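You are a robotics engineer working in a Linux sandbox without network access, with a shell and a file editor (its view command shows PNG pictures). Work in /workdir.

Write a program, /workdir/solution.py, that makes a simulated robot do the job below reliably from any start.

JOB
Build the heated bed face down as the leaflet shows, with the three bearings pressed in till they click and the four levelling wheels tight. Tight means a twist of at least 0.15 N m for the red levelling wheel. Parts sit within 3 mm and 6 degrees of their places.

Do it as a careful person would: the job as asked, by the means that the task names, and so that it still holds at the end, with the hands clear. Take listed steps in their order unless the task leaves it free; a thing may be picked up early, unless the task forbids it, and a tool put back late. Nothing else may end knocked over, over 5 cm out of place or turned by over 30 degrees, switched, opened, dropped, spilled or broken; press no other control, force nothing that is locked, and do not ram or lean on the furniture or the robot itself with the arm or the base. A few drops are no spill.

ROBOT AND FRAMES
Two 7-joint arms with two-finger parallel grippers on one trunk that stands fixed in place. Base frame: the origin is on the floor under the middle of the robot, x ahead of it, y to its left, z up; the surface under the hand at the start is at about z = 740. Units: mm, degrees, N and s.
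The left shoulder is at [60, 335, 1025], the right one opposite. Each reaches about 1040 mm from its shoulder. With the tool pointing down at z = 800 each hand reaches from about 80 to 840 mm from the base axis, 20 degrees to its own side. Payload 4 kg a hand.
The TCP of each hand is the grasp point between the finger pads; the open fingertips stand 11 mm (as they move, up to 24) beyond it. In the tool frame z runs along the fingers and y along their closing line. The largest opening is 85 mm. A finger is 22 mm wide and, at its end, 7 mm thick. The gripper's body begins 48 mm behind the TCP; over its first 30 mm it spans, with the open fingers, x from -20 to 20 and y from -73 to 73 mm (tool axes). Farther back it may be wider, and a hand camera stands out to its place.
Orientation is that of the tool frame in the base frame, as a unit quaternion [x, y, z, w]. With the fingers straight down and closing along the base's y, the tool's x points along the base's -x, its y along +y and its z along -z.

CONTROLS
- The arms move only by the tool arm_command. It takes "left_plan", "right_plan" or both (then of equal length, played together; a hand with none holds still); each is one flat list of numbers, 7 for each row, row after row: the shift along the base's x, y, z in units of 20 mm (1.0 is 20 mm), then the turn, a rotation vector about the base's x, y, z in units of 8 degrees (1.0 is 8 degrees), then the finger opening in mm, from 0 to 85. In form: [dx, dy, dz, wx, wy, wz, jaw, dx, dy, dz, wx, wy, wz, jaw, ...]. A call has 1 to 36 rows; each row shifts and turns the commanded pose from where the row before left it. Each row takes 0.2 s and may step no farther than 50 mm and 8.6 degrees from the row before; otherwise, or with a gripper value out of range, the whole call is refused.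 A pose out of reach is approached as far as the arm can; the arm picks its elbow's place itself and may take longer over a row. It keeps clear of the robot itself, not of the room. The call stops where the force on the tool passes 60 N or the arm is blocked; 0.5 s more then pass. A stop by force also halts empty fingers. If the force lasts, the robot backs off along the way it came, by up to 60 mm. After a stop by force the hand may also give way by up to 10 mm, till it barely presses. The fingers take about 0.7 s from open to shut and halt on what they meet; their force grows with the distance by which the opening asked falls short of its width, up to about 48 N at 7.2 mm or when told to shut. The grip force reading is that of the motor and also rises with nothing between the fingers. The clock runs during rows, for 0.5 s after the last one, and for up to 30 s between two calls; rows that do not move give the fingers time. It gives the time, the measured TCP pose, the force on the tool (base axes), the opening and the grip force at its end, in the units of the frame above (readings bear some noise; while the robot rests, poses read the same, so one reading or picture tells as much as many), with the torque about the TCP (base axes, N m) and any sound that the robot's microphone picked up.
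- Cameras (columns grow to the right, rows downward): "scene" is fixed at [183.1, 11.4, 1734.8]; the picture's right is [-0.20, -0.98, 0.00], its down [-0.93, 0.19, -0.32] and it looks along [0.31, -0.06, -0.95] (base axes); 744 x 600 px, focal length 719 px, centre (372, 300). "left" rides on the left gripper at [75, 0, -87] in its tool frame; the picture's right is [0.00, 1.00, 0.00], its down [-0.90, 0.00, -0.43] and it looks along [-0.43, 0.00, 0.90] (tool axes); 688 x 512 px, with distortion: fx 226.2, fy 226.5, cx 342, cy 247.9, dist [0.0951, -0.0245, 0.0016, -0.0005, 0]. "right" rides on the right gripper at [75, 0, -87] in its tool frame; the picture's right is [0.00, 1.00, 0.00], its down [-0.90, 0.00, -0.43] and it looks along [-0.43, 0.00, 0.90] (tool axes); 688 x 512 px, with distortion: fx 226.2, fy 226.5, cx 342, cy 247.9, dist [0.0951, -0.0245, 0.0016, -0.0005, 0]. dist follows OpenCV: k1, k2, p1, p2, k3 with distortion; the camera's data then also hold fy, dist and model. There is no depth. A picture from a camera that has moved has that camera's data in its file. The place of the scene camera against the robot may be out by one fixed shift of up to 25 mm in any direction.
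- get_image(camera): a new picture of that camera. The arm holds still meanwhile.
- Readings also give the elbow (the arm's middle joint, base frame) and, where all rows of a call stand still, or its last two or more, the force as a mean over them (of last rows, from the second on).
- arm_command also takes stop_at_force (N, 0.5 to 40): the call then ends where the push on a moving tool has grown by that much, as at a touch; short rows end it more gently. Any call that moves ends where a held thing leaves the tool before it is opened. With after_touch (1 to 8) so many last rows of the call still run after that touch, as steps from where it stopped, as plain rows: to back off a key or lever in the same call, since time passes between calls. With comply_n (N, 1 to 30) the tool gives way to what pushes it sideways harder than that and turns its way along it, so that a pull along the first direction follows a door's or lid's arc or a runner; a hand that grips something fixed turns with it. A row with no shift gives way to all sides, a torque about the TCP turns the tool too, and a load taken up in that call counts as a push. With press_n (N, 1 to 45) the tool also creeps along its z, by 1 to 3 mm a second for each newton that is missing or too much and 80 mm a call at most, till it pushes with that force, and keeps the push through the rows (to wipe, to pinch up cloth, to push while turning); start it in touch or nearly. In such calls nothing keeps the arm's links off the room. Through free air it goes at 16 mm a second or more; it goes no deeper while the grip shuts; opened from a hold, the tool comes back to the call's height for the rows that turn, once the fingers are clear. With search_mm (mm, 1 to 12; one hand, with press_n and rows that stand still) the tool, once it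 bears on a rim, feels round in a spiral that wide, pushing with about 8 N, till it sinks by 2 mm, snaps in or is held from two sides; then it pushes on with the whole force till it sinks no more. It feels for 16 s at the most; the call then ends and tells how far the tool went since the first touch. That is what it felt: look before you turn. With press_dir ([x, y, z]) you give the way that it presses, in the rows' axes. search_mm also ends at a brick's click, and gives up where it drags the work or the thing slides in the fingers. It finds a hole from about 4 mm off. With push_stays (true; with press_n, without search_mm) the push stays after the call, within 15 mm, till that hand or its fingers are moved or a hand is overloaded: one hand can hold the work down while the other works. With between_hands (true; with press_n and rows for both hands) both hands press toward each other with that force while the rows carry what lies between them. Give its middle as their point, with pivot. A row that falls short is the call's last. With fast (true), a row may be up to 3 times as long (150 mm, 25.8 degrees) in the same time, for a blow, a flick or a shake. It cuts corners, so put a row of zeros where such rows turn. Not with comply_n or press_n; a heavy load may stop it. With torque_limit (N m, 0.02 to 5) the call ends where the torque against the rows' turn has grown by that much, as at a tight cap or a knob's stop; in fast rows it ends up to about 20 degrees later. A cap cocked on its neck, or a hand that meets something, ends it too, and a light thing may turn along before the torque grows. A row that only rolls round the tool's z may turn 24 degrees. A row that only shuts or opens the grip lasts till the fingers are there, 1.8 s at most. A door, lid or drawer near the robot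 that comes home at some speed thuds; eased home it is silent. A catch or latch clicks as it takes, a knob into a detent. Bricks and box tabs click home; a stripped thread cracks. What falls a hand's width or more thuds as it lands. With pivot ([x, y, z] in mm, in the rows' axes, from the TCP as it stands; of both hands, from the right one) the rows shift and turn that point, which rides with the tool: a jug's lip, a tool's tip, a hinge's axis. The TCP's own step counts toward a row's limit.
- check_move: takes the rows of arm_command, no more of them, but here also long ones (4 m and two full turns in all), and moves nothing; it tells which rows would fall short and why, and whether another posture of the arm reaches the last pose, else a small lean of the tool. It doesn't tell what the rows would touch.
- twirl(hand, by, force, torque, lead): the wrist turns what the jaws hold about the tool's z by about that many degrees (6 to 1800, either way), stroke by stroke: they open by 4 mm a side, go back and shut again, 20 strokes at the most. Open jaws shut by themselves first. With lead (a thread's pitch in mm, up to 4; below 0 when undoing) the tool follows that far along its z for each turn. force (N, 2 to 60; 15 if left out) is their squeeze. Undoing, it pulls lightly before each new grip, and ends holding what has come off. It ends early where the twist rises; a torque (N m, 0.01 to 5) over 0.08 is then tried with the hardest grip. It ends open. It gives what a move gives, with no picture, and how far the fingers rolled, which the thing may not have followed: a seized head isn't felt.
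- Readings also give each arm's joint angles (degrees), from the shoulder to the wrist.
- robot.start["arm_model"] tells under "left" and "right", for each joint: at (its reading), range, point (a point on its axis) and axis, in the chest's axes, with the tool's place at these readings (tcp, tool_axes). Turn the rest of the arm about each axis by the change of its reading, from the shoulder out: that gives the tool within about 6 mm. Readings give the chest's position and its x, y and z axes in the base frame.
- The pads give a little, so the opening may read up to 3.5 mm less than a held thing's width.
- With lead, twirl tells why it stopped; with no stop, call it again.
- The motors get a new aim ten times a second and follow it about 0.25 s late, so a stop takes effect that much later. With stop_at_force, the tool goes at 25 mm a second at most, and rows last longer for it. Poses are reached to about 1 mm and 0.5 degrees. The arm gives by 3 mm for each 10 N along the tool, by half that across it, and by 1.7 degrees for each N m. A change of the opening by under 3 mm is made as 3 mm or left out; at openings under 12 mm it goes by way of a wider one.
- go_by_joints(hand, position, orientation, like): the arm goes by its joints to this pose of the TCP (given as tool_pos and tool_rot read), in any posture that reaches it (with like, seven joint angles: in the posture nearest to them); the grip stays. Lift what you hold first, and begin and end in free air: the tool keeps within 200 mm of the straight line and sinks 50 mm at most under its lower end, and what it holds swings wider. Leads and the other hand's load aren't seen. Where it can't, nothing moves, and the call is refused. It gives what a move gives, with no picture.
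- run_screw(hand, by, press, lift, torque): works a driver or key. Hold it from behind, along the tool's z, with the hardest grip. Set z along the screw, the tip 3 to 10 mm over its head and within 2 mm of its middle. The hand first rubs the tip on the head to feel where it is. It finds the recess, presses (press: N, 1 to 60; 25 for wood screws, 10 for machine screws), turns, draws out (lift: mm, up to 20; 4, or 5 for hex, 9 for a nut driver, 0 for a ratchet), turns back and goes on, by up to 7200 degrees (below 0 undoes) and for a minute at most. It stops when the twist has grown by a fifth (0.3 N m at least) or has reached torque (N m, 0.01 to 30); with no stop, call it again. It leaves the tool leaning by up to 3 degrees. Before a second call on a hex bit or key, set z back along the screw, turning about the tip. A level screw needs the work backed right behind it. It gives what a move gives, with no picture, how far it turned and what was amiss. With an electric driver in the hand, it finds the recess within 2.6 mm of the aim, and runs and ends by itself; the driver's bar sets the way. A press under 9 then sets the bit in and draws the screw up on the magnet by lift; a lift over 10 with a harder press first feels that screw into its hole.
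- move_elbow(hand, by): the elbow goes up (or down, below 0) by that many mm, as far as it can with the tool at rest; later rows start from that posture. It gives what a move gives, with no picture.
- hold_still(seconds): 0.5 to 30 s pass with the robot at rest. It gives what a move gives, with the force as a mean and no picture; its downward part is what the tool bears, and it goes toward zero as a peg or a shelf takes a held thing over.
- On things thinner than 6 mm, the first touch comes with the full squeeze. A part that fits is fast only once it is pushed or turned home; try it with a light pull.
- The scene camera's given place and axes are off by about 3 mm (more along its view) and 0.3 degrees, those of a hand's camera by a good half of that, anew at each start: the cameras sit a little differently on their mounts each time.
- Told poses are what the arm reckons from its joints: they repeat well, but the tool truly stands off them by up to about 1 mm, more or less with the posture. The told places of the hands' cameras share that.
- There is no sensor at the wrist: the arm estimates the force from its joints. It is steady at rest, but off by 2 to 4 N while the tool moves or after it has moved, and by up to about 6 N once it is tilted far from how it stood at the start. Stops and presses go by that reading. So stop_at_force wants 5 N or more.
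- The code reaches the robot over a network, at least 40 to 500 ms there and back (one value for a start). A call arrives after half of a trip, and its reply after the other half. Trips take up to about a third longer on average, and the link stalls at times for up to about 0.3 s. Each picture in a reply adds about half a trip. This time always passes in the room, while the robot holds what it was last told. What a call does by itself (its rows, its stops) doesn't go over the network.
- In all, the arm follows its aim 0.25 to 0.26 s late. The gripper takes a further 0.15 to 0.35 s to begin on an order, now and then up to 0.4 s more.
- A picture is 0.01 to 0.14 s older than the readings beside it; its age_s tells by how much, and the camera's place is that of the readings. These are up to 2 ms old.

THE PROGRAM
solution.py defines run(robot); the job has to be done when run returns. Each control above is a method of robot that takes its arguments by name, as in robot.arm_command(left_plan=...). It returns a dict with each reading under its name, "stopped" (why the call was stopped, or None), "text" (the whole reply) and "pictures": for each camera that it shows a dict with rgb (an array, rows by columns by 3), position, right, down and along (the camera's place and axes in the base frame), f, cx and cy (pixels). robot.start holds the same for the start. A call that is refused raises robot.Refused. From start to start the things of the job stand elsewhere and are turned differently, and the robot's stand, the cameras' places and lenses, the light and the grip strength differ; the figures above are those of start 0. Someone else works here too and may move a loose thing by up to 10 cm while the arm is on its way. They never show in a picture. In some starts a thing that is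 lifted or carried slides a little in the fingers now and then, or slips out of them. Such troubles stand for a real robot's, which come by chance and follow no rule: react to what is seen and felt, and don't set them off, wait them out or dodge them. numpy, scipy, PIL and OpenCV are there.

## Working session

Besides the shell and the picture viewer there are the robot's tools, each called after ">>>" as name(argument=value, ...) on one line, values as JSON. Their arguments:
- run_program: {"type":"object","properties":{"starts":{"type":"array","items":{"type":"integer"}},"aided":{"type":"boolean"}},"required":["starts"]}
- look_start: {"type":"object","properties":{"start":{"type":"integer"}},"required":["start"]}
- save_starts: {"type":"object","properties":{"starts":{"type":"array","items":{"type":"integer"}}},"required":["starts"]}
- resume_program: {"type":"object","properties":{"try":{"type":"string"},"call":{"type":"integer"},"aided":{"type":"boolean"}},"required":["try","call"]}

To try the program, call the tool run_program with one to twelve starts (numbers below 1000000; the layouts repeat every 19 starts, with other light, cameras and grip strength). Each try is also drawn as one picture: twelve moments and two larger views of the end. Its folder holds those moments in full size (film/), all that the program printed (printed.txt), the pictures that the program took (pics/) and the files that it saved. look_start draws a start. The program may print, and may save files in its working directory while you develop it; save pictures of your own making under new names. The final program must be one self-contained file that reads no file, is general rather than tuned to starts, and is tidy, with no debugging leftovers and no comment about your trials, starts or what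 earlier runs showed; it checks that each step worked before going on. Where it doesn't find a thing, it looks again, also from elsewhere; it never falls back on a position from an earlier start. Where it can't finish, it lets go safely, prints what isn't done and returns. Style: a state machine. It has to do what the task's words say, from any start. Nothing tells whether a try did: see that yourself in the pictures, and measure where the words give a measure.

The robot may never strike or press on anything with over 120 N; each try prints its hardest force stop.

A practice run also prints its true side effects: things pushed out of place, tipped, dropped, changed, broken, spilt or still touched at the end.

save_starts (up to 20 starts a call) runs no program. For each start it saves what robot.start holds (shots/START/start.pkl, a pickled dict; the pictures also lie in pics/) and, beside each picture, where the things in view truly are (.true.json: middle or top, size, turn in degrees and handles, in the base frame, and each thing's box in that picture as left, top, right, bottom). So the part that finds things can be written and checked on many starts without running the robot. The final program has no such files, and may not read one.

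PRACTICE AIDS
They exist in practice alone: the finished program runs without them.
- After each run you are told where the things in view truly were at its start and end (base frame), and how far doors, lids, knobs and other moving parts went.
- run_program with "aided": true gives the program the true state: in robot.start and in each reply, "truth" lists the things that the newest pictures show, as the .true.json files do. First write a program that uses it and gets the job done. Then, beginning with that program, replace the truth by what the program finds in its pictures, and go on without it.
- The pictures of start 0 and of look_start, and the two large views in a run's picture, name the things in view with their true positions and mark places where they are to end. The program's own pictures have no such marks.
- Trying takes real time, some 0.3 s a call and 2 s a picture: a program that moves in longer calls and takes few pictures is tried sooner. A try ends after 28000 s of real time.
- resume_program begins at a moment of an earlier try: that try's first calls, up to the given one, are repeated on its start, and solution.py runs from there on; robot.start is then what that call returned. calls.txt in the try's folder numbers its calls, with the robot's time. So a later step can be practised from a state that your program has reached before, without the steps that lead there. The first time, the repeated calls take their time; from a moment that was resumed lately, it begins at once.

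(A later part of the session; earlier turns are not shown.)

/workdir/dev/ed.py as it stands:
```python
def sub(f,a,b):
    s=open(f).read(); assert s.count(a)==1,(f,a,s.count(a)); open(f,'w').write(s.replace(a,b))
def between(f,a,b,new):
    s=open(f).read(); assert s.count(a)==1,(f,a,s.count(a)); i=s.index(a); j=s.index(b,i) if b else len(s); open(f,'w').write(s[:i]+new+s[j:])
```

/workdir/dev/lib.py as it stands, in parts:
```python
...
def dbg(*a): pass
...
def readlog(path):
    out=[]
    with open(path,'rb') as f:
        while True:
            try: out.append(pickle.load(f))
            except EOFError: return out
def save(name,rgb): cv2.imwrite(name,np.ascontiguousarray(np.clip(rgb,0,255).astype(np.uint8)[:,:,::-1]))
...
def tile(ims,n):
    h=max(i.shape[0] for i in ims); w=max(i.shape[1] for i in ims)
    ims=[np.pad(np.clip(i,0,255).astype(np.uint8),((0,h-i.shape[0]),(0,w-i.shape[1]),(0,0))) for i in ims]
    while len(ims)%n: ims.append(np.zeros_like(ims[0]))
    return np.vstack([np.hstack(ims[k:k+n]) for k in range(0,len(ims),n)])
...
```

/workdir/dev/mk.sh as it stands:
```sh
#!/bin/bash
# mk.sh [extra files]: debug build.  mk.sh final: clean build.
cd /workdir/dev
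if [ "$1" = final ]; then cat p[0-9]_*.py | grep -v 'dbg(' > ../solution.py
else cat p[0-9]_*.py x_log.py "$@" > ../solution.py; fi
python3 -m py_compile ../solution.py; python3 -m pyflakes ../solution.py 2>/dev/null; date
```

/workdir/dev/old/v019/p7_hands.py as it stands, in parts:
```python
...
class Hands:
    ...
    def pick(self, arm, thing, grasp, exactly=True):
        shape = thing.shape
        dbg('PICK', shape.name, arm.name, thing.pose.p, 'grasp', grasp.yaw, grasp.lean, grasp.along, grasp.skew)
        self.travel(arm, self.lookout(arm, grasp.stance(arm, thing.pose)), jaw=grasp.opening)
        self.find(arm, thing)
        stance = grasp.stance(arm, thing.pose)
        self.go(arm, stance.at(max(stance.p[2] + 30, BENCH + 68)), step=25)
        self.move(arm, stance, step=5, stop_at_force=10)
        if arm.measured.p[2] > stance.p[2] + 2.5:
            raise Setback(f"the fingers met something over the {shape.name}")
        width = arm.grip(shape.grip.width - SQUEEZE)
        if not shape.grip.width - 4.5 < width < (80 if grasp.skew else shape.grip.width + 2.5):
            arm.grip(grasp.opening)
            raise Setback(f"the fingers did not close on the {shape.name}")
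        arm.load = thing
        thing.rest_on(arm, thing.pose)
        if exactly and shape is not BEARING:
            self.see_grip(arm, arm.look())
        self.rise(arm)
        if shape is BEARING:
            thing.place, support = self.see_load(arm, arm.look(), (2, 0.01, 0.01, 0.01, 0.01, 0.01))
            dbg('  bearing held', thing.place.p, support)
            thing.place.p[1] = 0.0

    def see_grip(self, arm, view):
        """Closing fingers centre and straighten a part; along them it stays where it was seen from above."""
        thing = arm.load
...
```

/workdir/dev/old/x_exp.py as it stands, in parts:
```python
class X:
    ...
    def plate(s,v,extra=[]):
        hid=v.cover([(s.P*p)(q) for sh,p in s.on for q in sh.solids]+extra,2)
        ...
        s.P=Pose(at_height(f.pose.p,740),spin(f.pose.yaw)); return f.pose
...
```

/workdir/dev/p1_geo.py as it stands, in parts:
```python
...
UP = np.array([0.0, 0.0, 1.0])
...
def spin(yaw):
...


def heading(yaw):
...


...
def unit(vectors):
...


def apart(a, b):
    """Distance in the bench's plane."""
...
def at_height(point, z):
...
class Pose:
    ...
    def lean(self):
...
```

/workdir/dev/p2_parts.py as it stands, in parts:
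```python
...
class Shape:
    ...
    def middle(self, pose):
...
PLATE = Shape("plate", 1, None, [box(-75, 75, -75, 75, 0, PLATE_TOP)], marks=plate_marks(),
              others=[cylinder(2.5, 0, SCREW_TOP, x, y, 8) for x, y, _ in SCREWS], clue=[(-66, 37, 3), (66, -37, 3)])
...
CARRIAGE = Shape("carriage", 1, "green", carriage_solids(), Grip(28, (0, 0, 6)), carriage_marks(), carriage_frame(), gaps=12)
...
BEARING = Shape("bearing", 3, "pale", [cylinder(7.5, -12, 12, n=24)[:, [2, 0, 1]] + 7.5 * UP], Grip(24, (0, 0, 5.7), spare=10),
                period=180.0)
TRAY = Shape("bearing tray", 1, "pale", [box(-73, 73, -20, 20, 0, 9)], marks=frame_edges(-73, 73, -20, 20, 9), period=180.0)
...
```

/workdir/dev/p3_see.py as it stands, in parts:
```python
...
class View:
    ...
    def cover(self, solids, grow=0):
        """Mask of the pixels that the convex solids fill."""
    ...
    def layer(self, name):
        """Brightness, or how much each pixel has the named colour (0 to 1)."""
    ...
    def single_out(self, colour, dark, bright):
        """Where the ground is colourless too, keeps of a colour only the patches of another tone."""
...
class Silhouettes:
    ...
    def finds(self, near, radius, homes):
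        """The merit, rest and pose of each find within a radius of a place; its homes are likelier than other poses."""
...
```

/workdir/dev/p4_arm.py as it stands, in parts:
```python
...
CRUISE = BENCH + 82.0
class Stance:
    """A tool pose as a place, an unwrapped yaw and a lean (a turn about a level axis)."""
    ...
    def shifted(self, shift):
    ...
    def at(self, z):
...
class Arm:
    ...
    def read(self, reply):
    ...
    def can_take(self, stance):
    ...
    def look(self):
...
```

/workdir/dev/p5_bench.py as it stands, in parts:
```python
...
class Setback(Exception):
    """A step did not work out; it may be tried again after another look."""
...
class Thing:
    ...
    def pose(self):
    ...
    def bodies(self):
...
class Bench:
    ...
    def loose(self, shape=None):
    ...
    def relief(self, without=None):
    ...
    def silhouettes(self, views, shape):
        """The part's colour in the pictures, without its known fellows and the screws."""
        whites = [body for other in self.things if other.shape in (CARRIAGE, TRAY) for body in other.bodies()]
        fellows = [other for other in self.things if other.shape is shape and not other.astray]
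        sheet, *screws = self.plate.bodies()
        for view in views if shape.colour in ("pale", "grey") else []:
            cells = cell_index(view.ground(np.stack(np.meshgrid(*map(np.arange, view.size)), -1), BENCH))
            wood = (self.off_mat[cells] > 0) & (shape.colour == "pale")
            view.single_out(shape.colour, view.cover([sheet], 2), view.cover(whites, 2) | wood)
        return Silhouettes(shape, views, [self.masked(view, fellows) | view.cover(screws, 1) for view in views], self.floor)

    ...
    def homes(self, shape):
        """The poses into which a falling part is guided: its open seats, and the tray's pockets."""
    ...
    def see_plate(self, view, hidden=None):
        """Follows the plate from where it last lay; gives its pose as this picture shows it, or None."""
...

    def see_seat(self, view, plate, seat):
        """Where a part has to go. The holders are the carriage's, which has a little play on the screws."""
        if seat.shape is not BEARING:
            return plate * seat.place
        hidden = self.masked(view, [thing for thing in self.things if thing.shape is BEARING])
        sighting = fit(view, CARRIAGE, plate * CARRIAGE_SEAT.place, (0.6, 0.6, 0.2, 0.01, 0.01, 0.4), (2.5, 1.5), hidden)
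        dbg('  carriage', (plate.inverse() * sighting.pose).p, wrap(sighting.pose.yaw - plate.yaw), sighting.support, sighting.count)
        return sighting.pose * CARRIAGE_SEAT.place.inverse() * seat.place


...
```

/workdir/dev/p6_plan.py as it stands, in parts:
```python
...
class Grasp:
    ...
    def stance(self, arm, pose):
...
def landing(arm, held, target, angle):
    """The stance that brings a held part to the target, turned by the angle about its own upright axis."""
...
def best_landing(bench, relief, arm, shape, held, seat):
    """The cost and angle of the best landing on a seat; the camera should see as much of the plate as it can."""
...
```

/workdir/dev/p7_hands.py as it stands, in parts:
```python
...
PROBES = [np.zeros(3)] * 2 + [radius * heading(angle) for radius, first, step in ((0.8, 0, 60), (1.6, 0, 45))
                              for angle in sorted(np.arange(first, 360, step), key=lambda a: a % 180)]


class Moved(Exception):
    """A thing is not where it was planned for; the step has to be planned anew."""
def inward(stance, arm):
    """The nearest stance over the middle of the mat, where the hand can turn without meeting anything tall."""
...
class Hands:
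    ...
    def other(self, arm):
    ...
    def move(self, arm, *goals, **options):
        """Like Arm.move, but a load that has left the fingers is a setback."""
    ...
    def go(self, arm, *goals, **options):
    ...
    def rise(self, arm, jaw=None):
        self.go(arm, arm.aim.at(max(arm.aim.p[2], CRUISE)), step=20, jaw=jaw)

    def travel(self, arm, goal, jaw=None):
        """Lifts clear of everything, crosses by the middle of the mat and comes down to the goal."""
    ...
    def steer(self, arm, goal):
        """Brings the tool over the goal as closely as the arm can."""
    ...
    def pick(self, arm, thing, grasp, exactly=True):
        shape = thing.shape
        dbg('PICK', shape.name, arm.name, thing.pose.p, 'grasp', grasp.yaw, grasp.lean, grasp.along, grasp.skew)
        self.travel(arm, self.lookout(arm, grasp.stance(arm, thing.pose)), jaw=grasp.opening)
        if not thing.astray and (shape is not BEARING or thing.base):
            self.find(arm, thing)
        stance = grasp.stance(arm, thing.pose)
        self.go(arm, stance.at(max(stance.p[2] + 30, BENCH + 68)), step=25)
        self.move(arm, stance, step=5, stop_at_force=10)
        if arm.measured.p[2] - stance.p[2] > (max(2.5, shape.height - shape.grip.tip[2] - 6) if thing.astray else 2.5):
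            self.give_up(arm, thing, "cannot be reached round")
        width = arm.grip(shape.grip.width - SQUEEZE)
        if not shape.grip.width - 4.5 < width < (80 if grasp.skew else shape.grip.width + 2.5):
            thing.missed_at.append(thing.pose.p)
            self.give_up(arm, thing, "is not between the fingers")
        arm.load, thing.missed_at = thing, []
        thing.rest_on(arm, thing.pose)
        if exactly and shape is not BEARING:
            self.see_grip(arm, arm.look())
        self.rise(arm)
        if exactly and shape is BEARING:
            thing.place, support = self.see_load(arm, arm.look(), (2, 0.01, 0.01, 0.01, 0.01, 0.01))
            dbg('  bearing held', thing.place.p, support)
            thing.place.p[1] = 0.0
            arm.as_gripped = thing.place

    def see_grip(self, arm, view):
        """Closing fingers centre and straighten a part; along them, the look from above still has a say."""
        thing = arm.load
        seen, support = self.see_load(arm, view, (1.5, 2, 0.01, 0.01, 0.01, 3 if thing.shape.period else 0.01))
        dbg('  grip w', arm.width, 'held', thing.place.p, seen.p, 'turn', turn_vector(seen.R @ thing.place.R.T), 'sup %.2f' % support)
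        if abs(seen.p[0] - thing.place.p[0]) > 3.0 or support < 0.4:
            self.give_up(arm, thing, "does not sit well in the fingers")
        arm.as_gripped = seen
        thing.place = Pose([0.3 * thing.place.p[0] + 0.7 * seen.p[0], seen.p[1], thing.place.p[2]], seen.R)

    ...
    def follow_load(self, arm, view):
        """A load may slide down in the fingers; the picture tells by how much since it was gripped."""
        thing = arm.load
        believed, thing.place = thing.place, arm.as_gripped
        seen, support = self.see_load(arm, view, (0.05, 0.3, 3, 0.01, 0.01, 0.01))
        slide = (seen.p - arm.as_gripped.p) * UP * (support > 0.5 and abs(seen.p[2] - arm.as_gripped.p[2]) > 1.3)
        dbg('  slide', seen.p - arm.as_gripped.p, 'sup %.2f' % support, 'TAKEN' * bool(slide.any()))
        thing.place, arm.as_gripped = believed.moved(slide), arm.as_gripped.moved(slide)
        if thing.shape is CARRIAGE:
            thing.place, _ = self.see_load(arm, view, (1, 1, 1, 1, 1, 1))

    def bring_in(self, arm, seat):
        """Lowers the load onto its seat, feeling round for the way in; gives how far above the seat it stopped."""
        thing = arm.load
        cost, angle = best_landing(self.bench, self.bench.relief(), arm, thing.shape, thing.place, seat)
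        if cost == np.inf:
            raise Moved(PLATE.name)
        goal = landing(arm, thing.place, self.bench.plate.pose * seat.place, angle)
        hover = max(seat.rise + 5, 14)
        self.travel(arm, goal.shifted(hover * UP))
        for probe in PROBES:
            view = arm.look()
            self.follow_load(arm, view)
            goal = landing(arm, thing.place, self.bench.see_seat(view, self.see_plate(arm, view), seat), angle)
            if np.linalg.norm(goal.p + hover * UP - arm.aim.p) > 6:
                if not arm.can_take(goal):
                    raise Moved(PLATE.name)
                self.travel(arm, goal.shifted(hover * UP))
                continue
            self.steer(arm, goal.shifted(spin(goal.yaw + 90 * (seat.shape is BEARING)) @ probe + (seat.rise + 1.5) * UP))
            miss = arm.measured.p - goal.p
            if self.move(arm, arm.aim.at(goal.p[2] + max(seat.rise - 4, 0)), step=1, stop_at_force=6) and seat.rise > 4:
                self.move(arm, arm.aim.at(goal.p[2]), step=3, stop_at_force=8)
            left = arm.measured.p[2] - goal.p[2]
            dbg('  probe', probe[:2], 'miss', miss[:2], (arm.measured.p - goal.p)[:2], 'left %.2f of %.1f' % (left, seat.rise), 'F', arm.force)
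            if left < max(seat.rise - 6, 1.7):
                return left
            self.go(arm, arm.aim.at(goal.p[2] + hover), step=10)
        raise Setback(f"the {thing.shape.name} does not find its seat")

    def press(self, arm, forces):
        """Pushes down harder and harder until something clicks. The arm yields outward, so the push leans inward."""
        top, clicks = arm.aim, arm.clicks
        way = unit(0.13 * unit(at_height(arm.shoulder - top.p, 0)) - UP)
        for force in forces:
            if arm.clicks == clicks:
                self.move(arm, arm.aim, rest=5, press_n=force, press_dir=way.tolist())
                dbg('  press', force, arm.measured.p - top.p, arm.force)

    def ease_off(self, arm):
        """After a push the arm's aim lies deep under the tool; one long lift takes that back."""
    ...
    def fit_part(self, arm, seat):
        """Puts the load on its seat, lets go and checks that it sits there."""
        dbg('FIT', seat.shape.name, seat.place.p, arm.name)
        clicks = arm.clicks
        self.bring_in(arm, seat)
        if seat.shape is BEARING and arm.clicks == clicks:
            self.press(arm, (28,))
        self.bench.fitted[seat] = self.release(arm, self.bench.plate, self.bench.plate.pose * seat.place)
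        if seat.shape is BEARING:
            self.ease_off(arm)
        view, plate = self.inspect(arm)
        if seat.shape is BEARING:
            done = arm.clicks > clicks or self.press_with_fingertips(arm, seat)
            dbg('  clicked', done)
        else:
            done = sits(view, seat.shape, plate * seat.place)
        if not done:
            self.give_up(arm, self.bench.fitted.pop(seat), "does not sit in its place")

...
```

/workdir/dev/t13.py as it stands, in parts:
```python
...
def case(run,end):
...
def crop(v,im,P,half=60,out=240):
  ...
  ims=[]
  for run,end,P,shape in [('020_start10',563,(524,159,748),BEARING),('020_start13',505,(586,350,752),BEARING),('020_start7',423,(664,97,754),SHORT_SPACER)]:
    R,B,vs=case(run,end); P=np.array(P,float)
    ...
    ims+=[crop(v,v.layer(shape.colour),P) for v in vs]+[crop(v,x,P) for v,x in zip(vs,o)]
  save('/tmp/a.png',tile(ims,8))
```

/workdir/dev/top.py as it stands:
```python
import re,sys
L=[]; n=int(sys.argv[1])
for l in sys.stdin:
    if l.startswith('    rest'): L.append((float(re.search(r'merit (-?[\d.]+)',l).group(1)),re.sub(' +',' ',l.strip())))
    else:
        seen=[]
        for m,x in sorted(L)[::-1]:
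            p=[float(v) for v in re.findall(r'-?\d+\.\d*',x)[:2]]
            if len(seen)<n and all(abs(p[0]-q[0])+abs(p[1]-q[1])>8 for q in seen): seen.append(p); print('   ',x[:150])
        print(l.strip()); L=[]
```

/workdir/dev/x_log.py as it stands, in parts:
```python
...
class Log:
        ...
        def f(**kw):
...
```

```bash
cd /workdir/dev; cat > t14.py <<'EOF'
from t13 import *
import lib,time
lib.dbg=lambda *a: print(*a) if os.environ.get('V') else None
ims=[]
CASES=[('020_start10',563,(524,159,748),BEARING,200),('020_start10',571,(524,159,748),BEARING,28),('020_start13',505,(586,350,752),BEARING,200),
 ('021_start15',418,(592,-80,759),BEARING,200),('021_start18',306,(569,49,775),BEARING,200),('021_start15',292,(477,196,752),BEARING,200)]
for run,end,P,shape,rad in CASES:
    R,B,vs=case(run,end); P=np.array(P,float)
    t=min([t for t in B.things if t.shape is shape and t not in B.fitted.values()],key=lambda t:apart(t.pose.p,P)); t.astray=True
    t0=time.time(); S=B.silhouettes(vs,shape); m,rest,pose=max(S.finds(P+[10,8,0],rad,B.homes(shape)),key=lambda f:f[0])
    print(run,end,'%.2f'%m,rest and (shape.rests.index(rest),rest.middle(pose)-P,round(pose.yaw),pose.lean[:2]),'%.1fs'%(time.time()-t0))
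    ims+=[crop(v,v.rgb,P,110) for v in vs]+[crop(v,v.layer(shape.colour),P,110) for v in vs]
save('/tmp/a.png',tile(ims,8))
EOF
V=1 python3 t14.py | python3 top.py 3
```

```text
    rest 0 [523.98 156.7 747.8 ] yaw 105 [0. 0.] sup 0.70 merit 0.46 [0.66 0.63 0.66 0.65]
    rest 0 [511.43 45.25 748.68] yaw 87 [ 0. -4.5] sup 0.70 merit 0.41 [0.63 0.53 0. 0. ]
    rest 0 [541.29 8.48 758.4 ] yaw 46 [ 0. 18.] sup 0.70 merit 0.28 [0.11 0.68 0. 0. ]
020_start10 563 0.46 (0, array([-0.02, -2.3 , -0.2 ]), 104, array([0., 0.])) 1.0s
    rest 0 [524.8 156.43 748.08] yaw 99 [0. 0.] sup 0.70 merit 0.41 [0.61 0.59 0.51 0.63]
    rest 0 [510.85 145. 780.27] yaw 114 [-27. -31.5] sup 0.70 merit 0.19 [0.28 0.3 0. 0. ]
    rest 0 [516.85 139. 777.27] yaw 117 [18. 9.] sup 0.70 merit 0.15 [0.06 0.45 0. 0. ]
020_start10 571 0.41 (0, array([ 0.8 , -2.57,  0.08]), 99, array([0., 0.])) 0.7s
    rest 0 [585.26 350.47 749.59] yaw 84 [0. 0.] sup 0.70 merit 0.45 [0.86 0.59 0.62 0.48]
    rest 0 [550.99 476.23 753.19] yaw -177 [0. 0.] sup 0.70 merit 0.32 [0.57 0.47 0.43 0.32]
    rest 0 [562.68 486.81 750.3 ] yaw 60 [4.5 0. ] sup 0.70 merit 0.27 [0.38 0.46 0.47 0.22]
020_start13 505 0.52 (0, array([-1.97,  0.24, -0.  ]), 87, array([-0., -0.])) 0.9s
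    rest 0 [515.72 -29.09 757.15] yaw 136 [0. 0.] sup 0.70 merit 0.45 [0.78 0.62 0.54 0.63]
    rest 0 [ 610.24 -124.62 747.84] yaw 135 [0. 0.] sup 0.70 merit 0.40 [0.64 0.62 0.52 0.54]
    rest 0 [ 585.86 -104.97 756.22] yaw 168 [0. 0.] sup 0.70 merit 0.19 [0.1 0.42 0.36 0.21]
021_start15 418 0.45 (0, array([-76.28,  50.91,  -1.85]), 136, array([0., 0.])) 0.9s
    rest 0 [482.32 245.26 751.28] yaw 82 [-22.5 31.5] sup 0.70 merit 0.42 [0.75 0.45 0.3 0.92]
    rest 0 [540.45 77.68 754.93] yaw 78 [-4.5 4.5] sup 0.70 merit 0.33 [0.67 0.64 0.22 0.33]
    rest 0 [525.87 47.34 748.49] yaw 81 [0. 0.] sup 0.70 merit 0.26 [0.26 0.44 0.36 0.4 ]
021_start18 306 0.38 (0, array([-86.68, 196.26, -23.72]), 82, array([-22.5,  31.5])) 0.9s
    rest 0 [476.18 196.18 749.95] yaw 90 [0. 0.] sup 0.70 merit 0.55 [0.86 0.98 0.73 0.59]
    rest 0 [577.62 338.85 748.75] yaw -177 [0. 0.] sup 0.70 merit 0.35 [0.41 0.57 0.56 0.46]
    rest 0 [601.33 339.76 747.42] yaw 4 [0. 0.] sup 0.70 merit 0.34 [0.35 0.69 0.54 0.34]
021_start15 292 0.62 (0, array([-1.49,  0.09, -0.  ]), 90, array([ 0., -0.])) 1.0s
```

View /tmp/a.png

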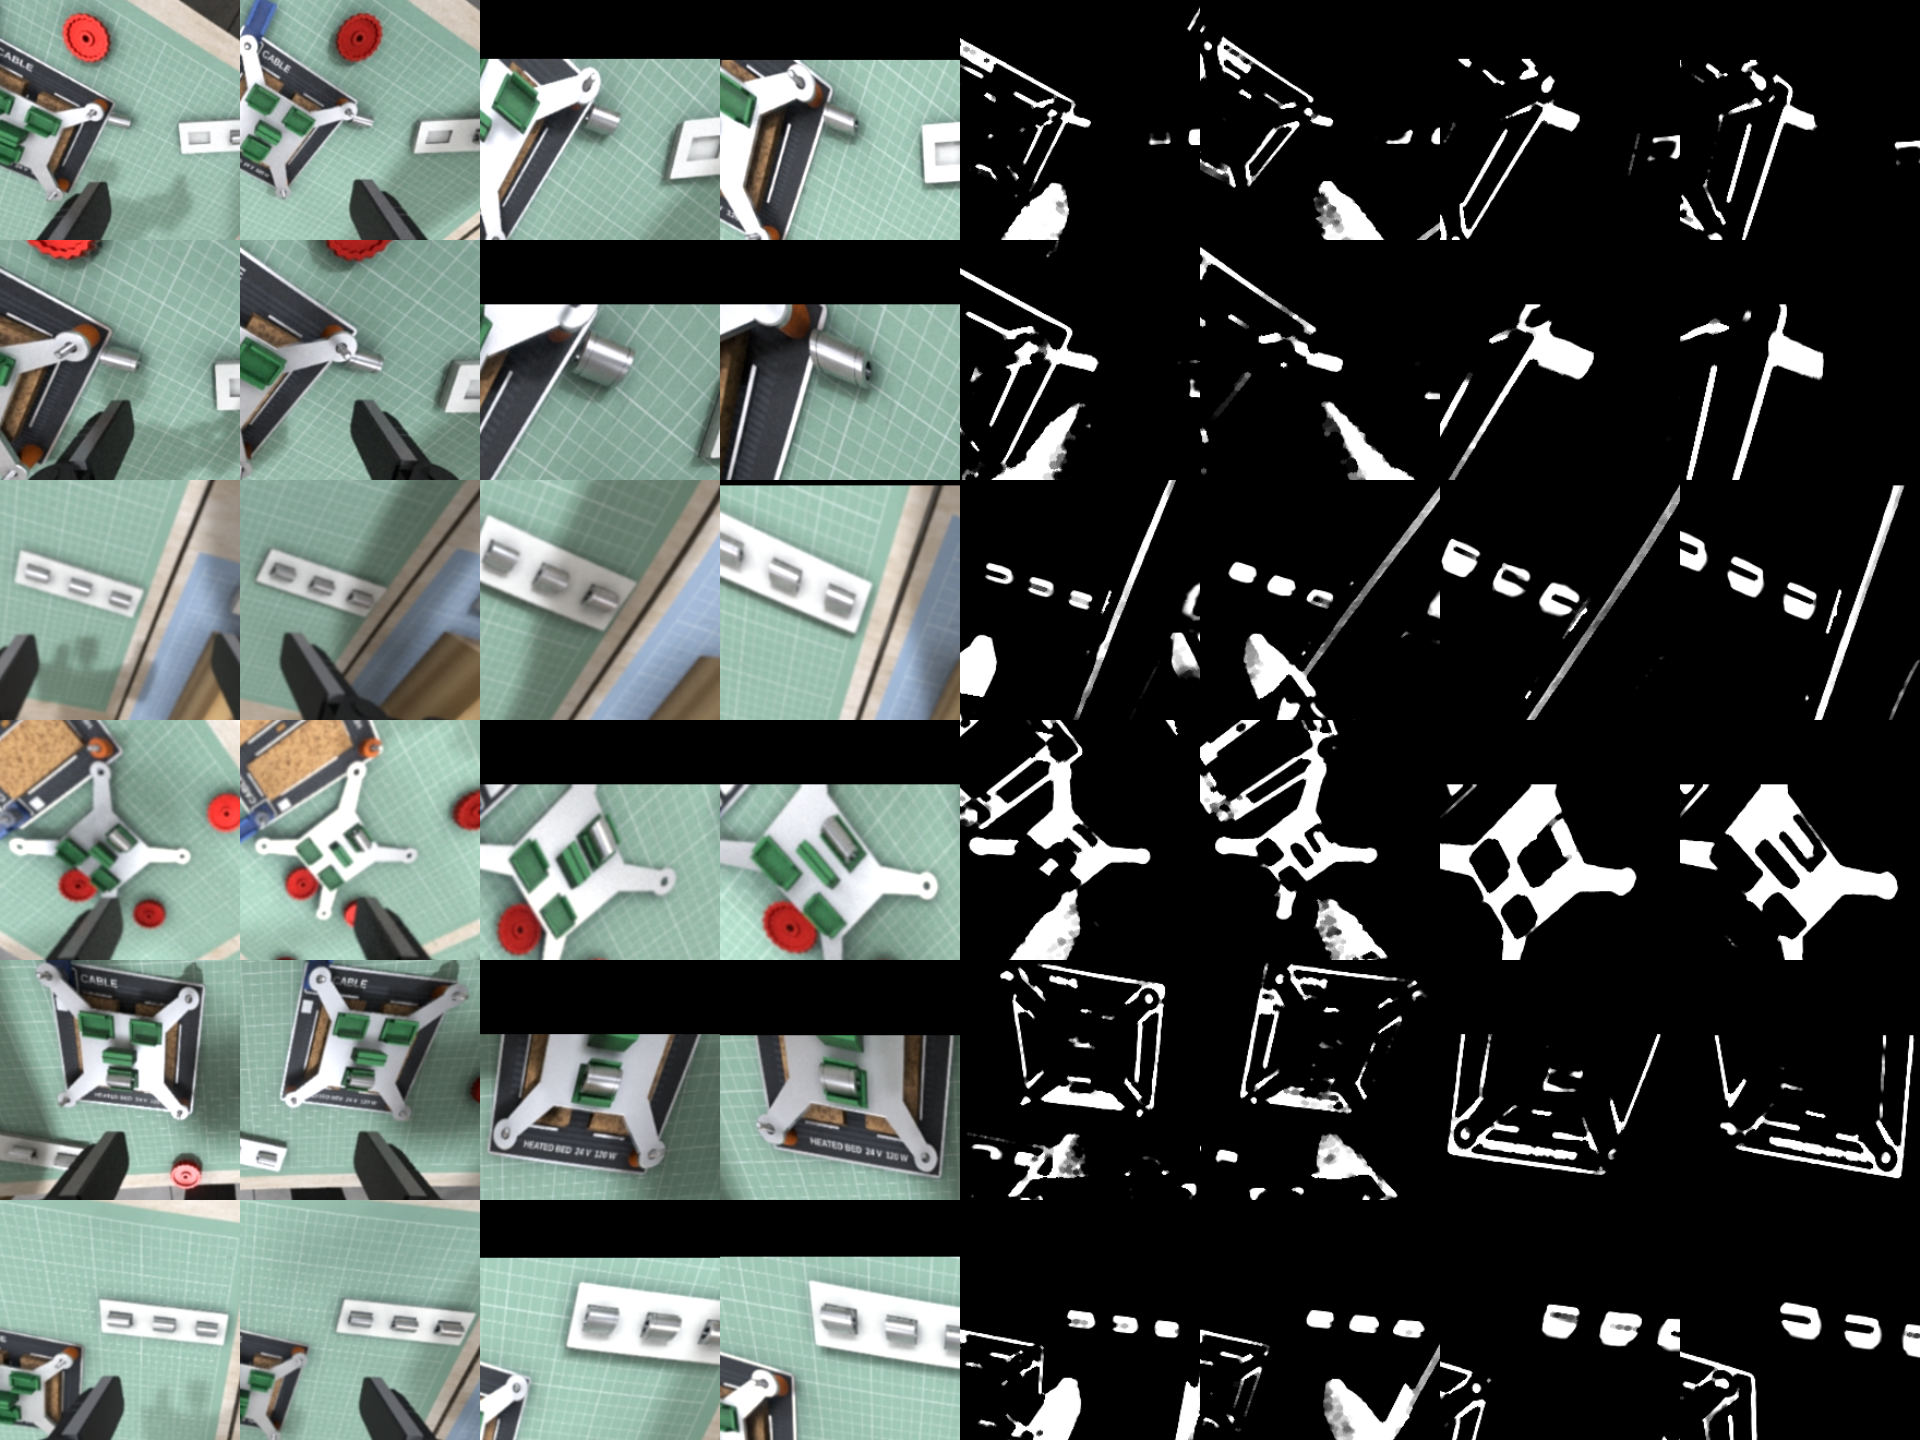

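```bash
cd /workdir/dev; grep -n "stopped on its way" ../runs/021_start18/dbg.txt | head -3; python3 - <<'EOF'
from lib import *
import re
txt=open('/workdir/runs/021_start18/dbg.txt').read().split('\n')
i=[k for k,l in enumerate(txt) if 'stopped on its way' in l][0]
n=[int(m.group(1)) for l in txt[:i] for m in [re.match(r'\s+#(\d+)',l)] if m][-1]
L=readlog('/workdir/runs/021_start18/log.pkl')
for k in range(n-12,n+16):
    nm,kw,d=L[k]
    if nm!='arm_command': print(k,nm); continue
    r=np.array(kw['left_plan']).reshape(-1,7) if 'left_plan' in kw else None
    print(k,len(r),(r[:,:3].sum(0)*20).round(1),r[-1,6],{a:b for a,b in kw.items() if 'plan' not in a},d['left_tool_pos'],d['left_force'],d['left_grip_width'],str(d['stopped'])[:80])
EOF
```

```text
839:SETBACK the left arm was stopped on its way
843:SETBACK the left arm was stopped on its way
901:SETBACK the left arm was stopped on its way
624 1 [-1.4 -0.6  0. ] 16.0 {} [548.2, 46.3, 810.1] [1.2, 4.5, 6.7] 24.1 None
625 1 [-0.9 -0.7  0. ] 16.0 {} [548.1, 46.2, 810.1] [1.4, 5.3, 6.5] 24.1 None
626 1 [-0.8 -0.6  0. ] 16.0 {} [547.9, 46.0, 810.1] [2.4, 5.6, 6.0] 24.1 None
627 11 [  0.   0. -11.] 16.0 {'stop_at_force': 6} [547.7, 45.3, 810.3] [0.2, 2.0, -0.7] 24.1 stopped in row 5 (left hand): the force on the tool changed by as much as was as
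628 1 [ 0.   0.  -0.1] 16.0 {} [547.7, 45.4, 810.3] [0.2, 1.8, -1.7] 24.1 None
629 get_image
630 1 [-1.7  1.3 -5.6] 16.0 {} [547.9, 45.4, 810.3] [1.7, 2.5, 6.0] 24.1 None
631 1 [-1.9  1.2  0. ] 16.0 {} [547.3, 45.8, 810.3] [3.3, 1.3, 5.2] 24.1 None
632 1 [-1.3  0.8  0. ] 16.0 {} [546.6, 46.6, 810.2] [3.3, 0.0, 6.6] 24.1 None
633 1 [-0.6  0.   0. ] 16.0 {} [545.4, 47.4, 810.1] [1.9, 0.0, 6.1] 24.1 None
634 12 [  0.    0.  -11.1] 16.0 {'stop_at_force': 6} [545.2, 47.6, 810.2] [-0.4, 1.5, -1.2] 24.1 stopped in row 3 (left hand): the force on the tool changed by as much as was as
635 1 [ 0.  0. -0.] 16.0 {} [545.2, 47.5, 810.2] [-0.4, 1.5, -1.7] 24.1 None
636 get_image
637 2 [  0.4   0.5 -10.2] 16.0 {} [547.5, 46.9, 810.2] [-3.0, 3.6, 11.1] 24.1 None
638 1 [ 0.   0.  11.7] 16.0 {} [545.5, 48.1, 811.5] [-0.2, 1.2, -2.3] 24.1 None
639 1 [ 0.   0.  10.4] 16.0 {} [545.2, 47.9, 822.2] [-0.4, 1.8, -1.8] 24.1 None
640 5 [ 14.9 141.4  -0.1] 16.0 {} [560.1, 188.9, 821.8] [-0.9, 2.0, 0.8] 24.1 None
641 3 [  0.    0.1 -33.5] 16.0 {} [560.6, 189.1, 787.9] [-0.2, 1.3, -0.4] 24.1 None
642 4 [ -0.1   0.1 -15.9] 16.0 {'stop_at_force': 8} [560.3, 189.7, 772.5] [-0.1, 1.6, 0.1] 24.1 None
643 6 [  0.   0. -11.] 16.0 {'stop_at_force': 6} [560.6, 189.5, 768.5] [-1.2, 1.5, 0.0] 24.1 stopped in row 6 (left hand): the force on the tool changed by as much as was as
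644 1 [0. 0. 0.] 36.1 {} [560.7, 189.5, 768.5] [-1.1, 1.4, -0.4] 35.6 None
645 3 [ 0.   0.  53.4] 36.1 {} [560.6, 189.1, 821.7] [0.3, 1.1, -1.8] 35.6 None
646 4 [  -2.4 -103.9  110. ] 85.0 {} [558.5, 84.5, 932.5] [0.0, 0.0, 0.5] 84.8 None
647 get_image
648 5 [ 54.7 194.2  -0.1] 85.0 {} [612.5, 279.3, 931.6] [1.4, -0.1, -2.0] 84.8 None
649 get_image
650 4 [-163.2   31.2    0.1] 85.0 {} [450.3, 309.7, 931.3] [0.4, 0.4, -0.6] 84.8 None
651 get_image
```

```bash
cd /workdir/dev; python3 - <<'EOF'
from ed import *
f='p7_hands.py'
sub(f,'''        self.go(arm, arm.aim.at(max(arm.aim.p[2], CRUISE)), step=20, jaw=jaw)
''','''        """Lifts to travelling height. After a push the arm's aim lies under the tool, which takes a second lift."""
        top = arm.aim.at(max(arm.aim.p[2], CRUISE))
        if not self.move(arm, top, step=20, jaw=jaw):
            self.go(arm, top, step=20)
''')
between(f,'''        if exactly and shape is not BEARING:
            self.see_grip''','    def see_grip','''        if shape is BEARING:
            thing.place.p[1] = 0.0
        elif exactly:
            self.see_grip(arm, arm.look())
        self.rise(arm)

''')
sub(f,"(support > 0.5 and abs(seen.p[2] - arm.as_gripped.p[2]) > 1.3)","(support > 0.5 and seen.p[2] - arm.as_gripped.p[2] > 1.3)")
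between(f,"    def bring_in(","    def press(",'''    def bring_in(self, arm, seat):
        """Lowers the load onto its seat, feeling round for the way in. A bearing rolls the last bit by itself."""
        thing, clicks = arm.load, arm.clicks
        cost, angle = best_landing(self.bench, self.bench.relief(), arm, thing.shape, thing.place, seat)
        if cost == np.inf:
            raise Moved(PLATE.name)
        goal = landing(arm, thing.place, self.bench.plate.pose * seat.place, angle)
        hover = max(seat.rise + 5, 14)
        probes, enough = (BEARING_PROBES, 4.6) if thing.shape is BEARING else (PROBES, max(seat.rise - 6, 1.7))
        self.travel(arm, goal.shifted(hover * UP))
        for probe in probes:
            view = arm.look()
            if thing.shape is not BEARING:
                self.follow_load(arm, view)
            goal = landing(arm, thing.place, self.bench.see_seat(view, self.see_plate(arm, view), seat), angle)
            if np.linalg.norm(goal.p + hover * UP - arm.aim.p) > 6 + np.linalg.norm(probe):
                if not arm.can_take(goal):
                    raise Moved(PLATE.name)
                self.travel(arm, goal.shifted(hover * UP))
                continue
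            self.steer(arm, goal.shifted(spin(goal.yaw) @ probe + (seat.rise + 1.5) * UP))
            miss = arm.measured.p - goal.p  # dbg(
            if self.move(arm, arm.aim.at(goal.p[2] + max(seat.rise - 4, 0)), step=1, stop_at_force=6) and seat.rise > 4:
                self.move(arm, arm.aim.at(goal.p[2]), step=3, stop_at_force=8)
            dbg('  probe', probe[:2], 'miss', miss[:2], (arm.measured.p - goal.p)[:2], 'left %.2f of %.1f' % (arm.measured.p[2] - goal.p[2], seat.rise), 'F', arm.force)
            if arm.measured.p[2] - goal.p[2] < enough or arm.clicks > clicks:
                return
            self.go(arm, Stance(goal.p + hover * UP, goal.yaw, goal.lean), step=10)
        raise Setback(f"the {thing.shape.name} does not find its seat")

''')
sub(f,'''        if seat.shape is BEARING and arm.clicks == clicks:
            self.press(arm, (28,))
''','')
sub(f,'''        if seat.shape is BEARING:
            self.ease_off(arm)
        view, plate''','''        view, plate''')
sub(f,'''                              for angle in sorted(np.arange(first, 360, step), key=lambda a: a % 180)]
''','''                              for angle in sorted(np.arange(first, 360, step), key=lambda a: a % 180)]
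BEARING_PROBES = [aside * heading(0) for aside in (0, 2.2, -2.2, 0, 4.4, -4.4, 1.1, -1.1)]
''')
f='p5_bench.py'
between(f,"        whites = [body","        fellows =",'''        carriage = next(other for other in self.things if other.shape is CARRIAGE)
        whites = [body for other in [carriage] + self.loose(TRAY) for body in other.bodies()]
''')
sub(f,'''            view.single_out(shape.colour, view.cover([sheet], 2), view.cover(whites, 2) | wood)
''','''            white = view.cover(whites, 2) & ~view.cover([carriage.pose(solid) for solid in CARRIAGE.solids[1:]])
            view.single_out(shape.colour, view.cover([sheet], 2), white | wood)
''')
EOF
sed -n '/def press(/,/def inspect/p' p7_hands.py; V=1 python3 t14.py | python3 top.py 3
```

```text
    def press(self, arm, forces):
        """Pushes down harder and harder until something clicks. The arm yields outward, so the push leans inward."""
        top, clicks = arm.aim, arm.clicks
        way = unit(0.13 * unit(at_height(arm.shoulder - top.p, 0)) - UP)
        for force in forces:
            if arm.clicks == clicks:
                self.move(arm, arm.aim, rest=5, press_n=force, press_dir=way.tolist())
                dbg('  press', force, arm.measured.p - top.p, arm.force)

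    def ease_off(self, arm):
        """After a push the arm's aim lies deep under the tool; one long lift takes that back."""
        arm.move(arm.aim.shifted(44 * UP))
        arm.aim = arm.measured

    def press_with_fingertips(self, arm, seat):
        """Presses a bearing that lies in its holder; tells whether it clicked."""
        clicks, over = arm.clicks, self.bench.plate.pose * seat.place
        stances = [arm.stance_for(Pose(over.p + (BEARING.height + finger_reach(0)) * UP, spin(over.yaw + yaw) @ TOOL_DOWN))
                   for yaw in BEARING.grip.turns]
        stance = min(stances, key=lambda stance: abs(stance.yaw - arm.aim.yaw))
        self.travel(arm, stance.shifted(8 * UP), jaw=0)
        self.move(arm, stance.shifted(-2 * UP), step=2, stop_at_force=6)
        dbg('  tips touch', arm.measured.p - stance.p)
        self.press(arm, (36, 45))
        if arm.clicks == clicks:
            arm.move(arm.aim.shifted(-3 * UP), step=1, rest=3)
        self.ease_off(arm)
        self.rise(arm, jaw=40)
        return arm.clicks > clicks

    def inspect(self, arm):
    rest 0 [523.98 156.71 747.8 ] yaw 98 [0. 0.] sup 0.70 merit 0.46 [0.65 0.62 0.69 0.64]
    rest 0 [510.39 46.96 749.21] yaw 87 [0. 0.] sup 0.70 merit 0.42 [0.74 0.47 0. 0. ]
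    rest 0 [510.39 34.96 747.71] yaw 87 [0. 0.] sup 0.70 merit 0.36 [0.66 0.44 0. 0. ]
020_start10 563 0.46 (0, array([-0.02, -2.29, -0.2 ]), 98, array([0., 0.])) 1.0s
    rest 0 [524.8 156.44 748.08] yaw 99 [0. 0.] sup 0.70 merit 0.41 [0.61 0.59 0.51 0.63]
    rest 0 [510.85 145. 780.27] yaw 114 [-27. -31.5] sup 0.70 merit 0.19 [0.28 0.3 0. 0. ]
    rest 0 [516.85 139. 777.27] yaw 117 [18. 9.] sup 0.70 merit 0.15 [0.06 0.45 0. 0. ]
020_start10 571 0.41 (0, array([ 0.8 , -2.56,  0.08]), 99, array([0., 0.])) 0.7s
    rest 0 [585.26 350.47 749.59] yaw 84 [0. 0.] sup 0.70 merit 0.45 [0.86 0.59 0.62 0.48]
    rest 0 [550.99 476.23 753.19] yaw -177 [0. 0.] sup 0.70 merit 0.32 [0.57 0.47 0.43 0.32]
    rest 0 [562.68 486.81 750.3 ] yaw 60 [4.5 0. ] sup 0.70 merit 0.27 [0.38 0.46 0.47 0.22]
020_start13 505 0.52 (0, array([-1.97,  0.24, -0.  ]), 87, array([-0., -0.])) 0.9s
    rest 0 [515.72 -29.09 757.15] yaw 136 [0. 0.] sup 0.70 merit 0.45 [0.78 0.62 0.54 0.63]
    rest 0 [ 610.24 -124.62 747.84] yaw 135 [0. 0.] sup 0.70 merit 0.40 [0.64 0.62 0.52 0.54]
    rest 0 [ 585.86 -104.97 756.22] yaw 168 [0. 0.] sup 0.70 merit 0.19 [0.1 0.42 0.36 0.21]
021_start15 418 0.45 (0, array([-76.28,  50.91,  -1.85]), 136, array([0., 0.])) 0.9s
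    rest 0 [482.32 245.26 751.28] yaw 82 [-22.5 31.5] sup 0.70 merit 0.42 [0.75 0.45 0.3 0.92]
    rest 0 [569.06 48.86 772.98] yaw 81 [18. 0.] sup 0.70 merit 0.39 [0.49 0.46 0.64 0.63]
    rest 0 [540.33 77.94 754.65] yaw 75 [0. 0.] sup 0.70 merit 0.32 [0.67 0.66 0.22 0.3 ]
021_start18 306 0.46 (0, array([-0.28, -0.75, -0.5 ]), -101, array([0., 0.])) 0.9s
    rest 0 [476.18 196.18 749.95] yaw 90 [0. 0.] sup 0.70 merit 0.55 [0.86 0.98 0.73 0.59]
    rest 0 [577.62 338.85 748.75] yaw -177 [0. 0.] sup 0.70 merit 0.35 [0.41 0.57 0.56 0.46]
    rest 0 [601.33 339.76 747.42] yaw 4 [0. 0.] sup 0.70 merit 0.34 [0.35 0.69 0.54 0.34]
021_start15 292 0.62 (0, array([-1.49,  0.09, -0.  ]), 90, array([ 0., -0.])) 1.0s
```

```bash
cd /workdir/dev; python3 - <<'EOF'
from ed import *
f='p7_hands.py'
sub(f,"> 6 + np.linalg.norm(probe):","> 6:")
sub(f,"self.go(arm, Stance(goal.p + hover * UP, goal.yaw, goal.lean), step=10)","self.go(arm, arm.aim.at(goal.p[2] + hover), step=10)")
between(f,"    def press(self","    def ease_off","")
sub(f,'''        """Presses a bearing that lies in its holder; tells whether it clicked."""''','''        """Presses a bearing that lies in its holder; tells whether it clicked. The arm yields outward, so the push leans inward."""''')
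sub(f,'''        self.press(arm, (36, 45))
''','''        way = unit(0.13 * unit(at_height(arm.shoulder - stance.p, 0)) - UP)
        for force in (36, 45):
            if arm.clicks == clicks:
                self.move(arm, arm.aim, rest=5, press_n=force, press_dir=way.tolist())
                dbg('  press', force, arm.measured.p - stance.p, arm.force)
''')
EOF
sed -i 's/press_with_fingertips/press_bearing/g' p7_hands.py; bash mk.sh
```

```text
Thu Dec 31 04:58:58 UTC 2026
```

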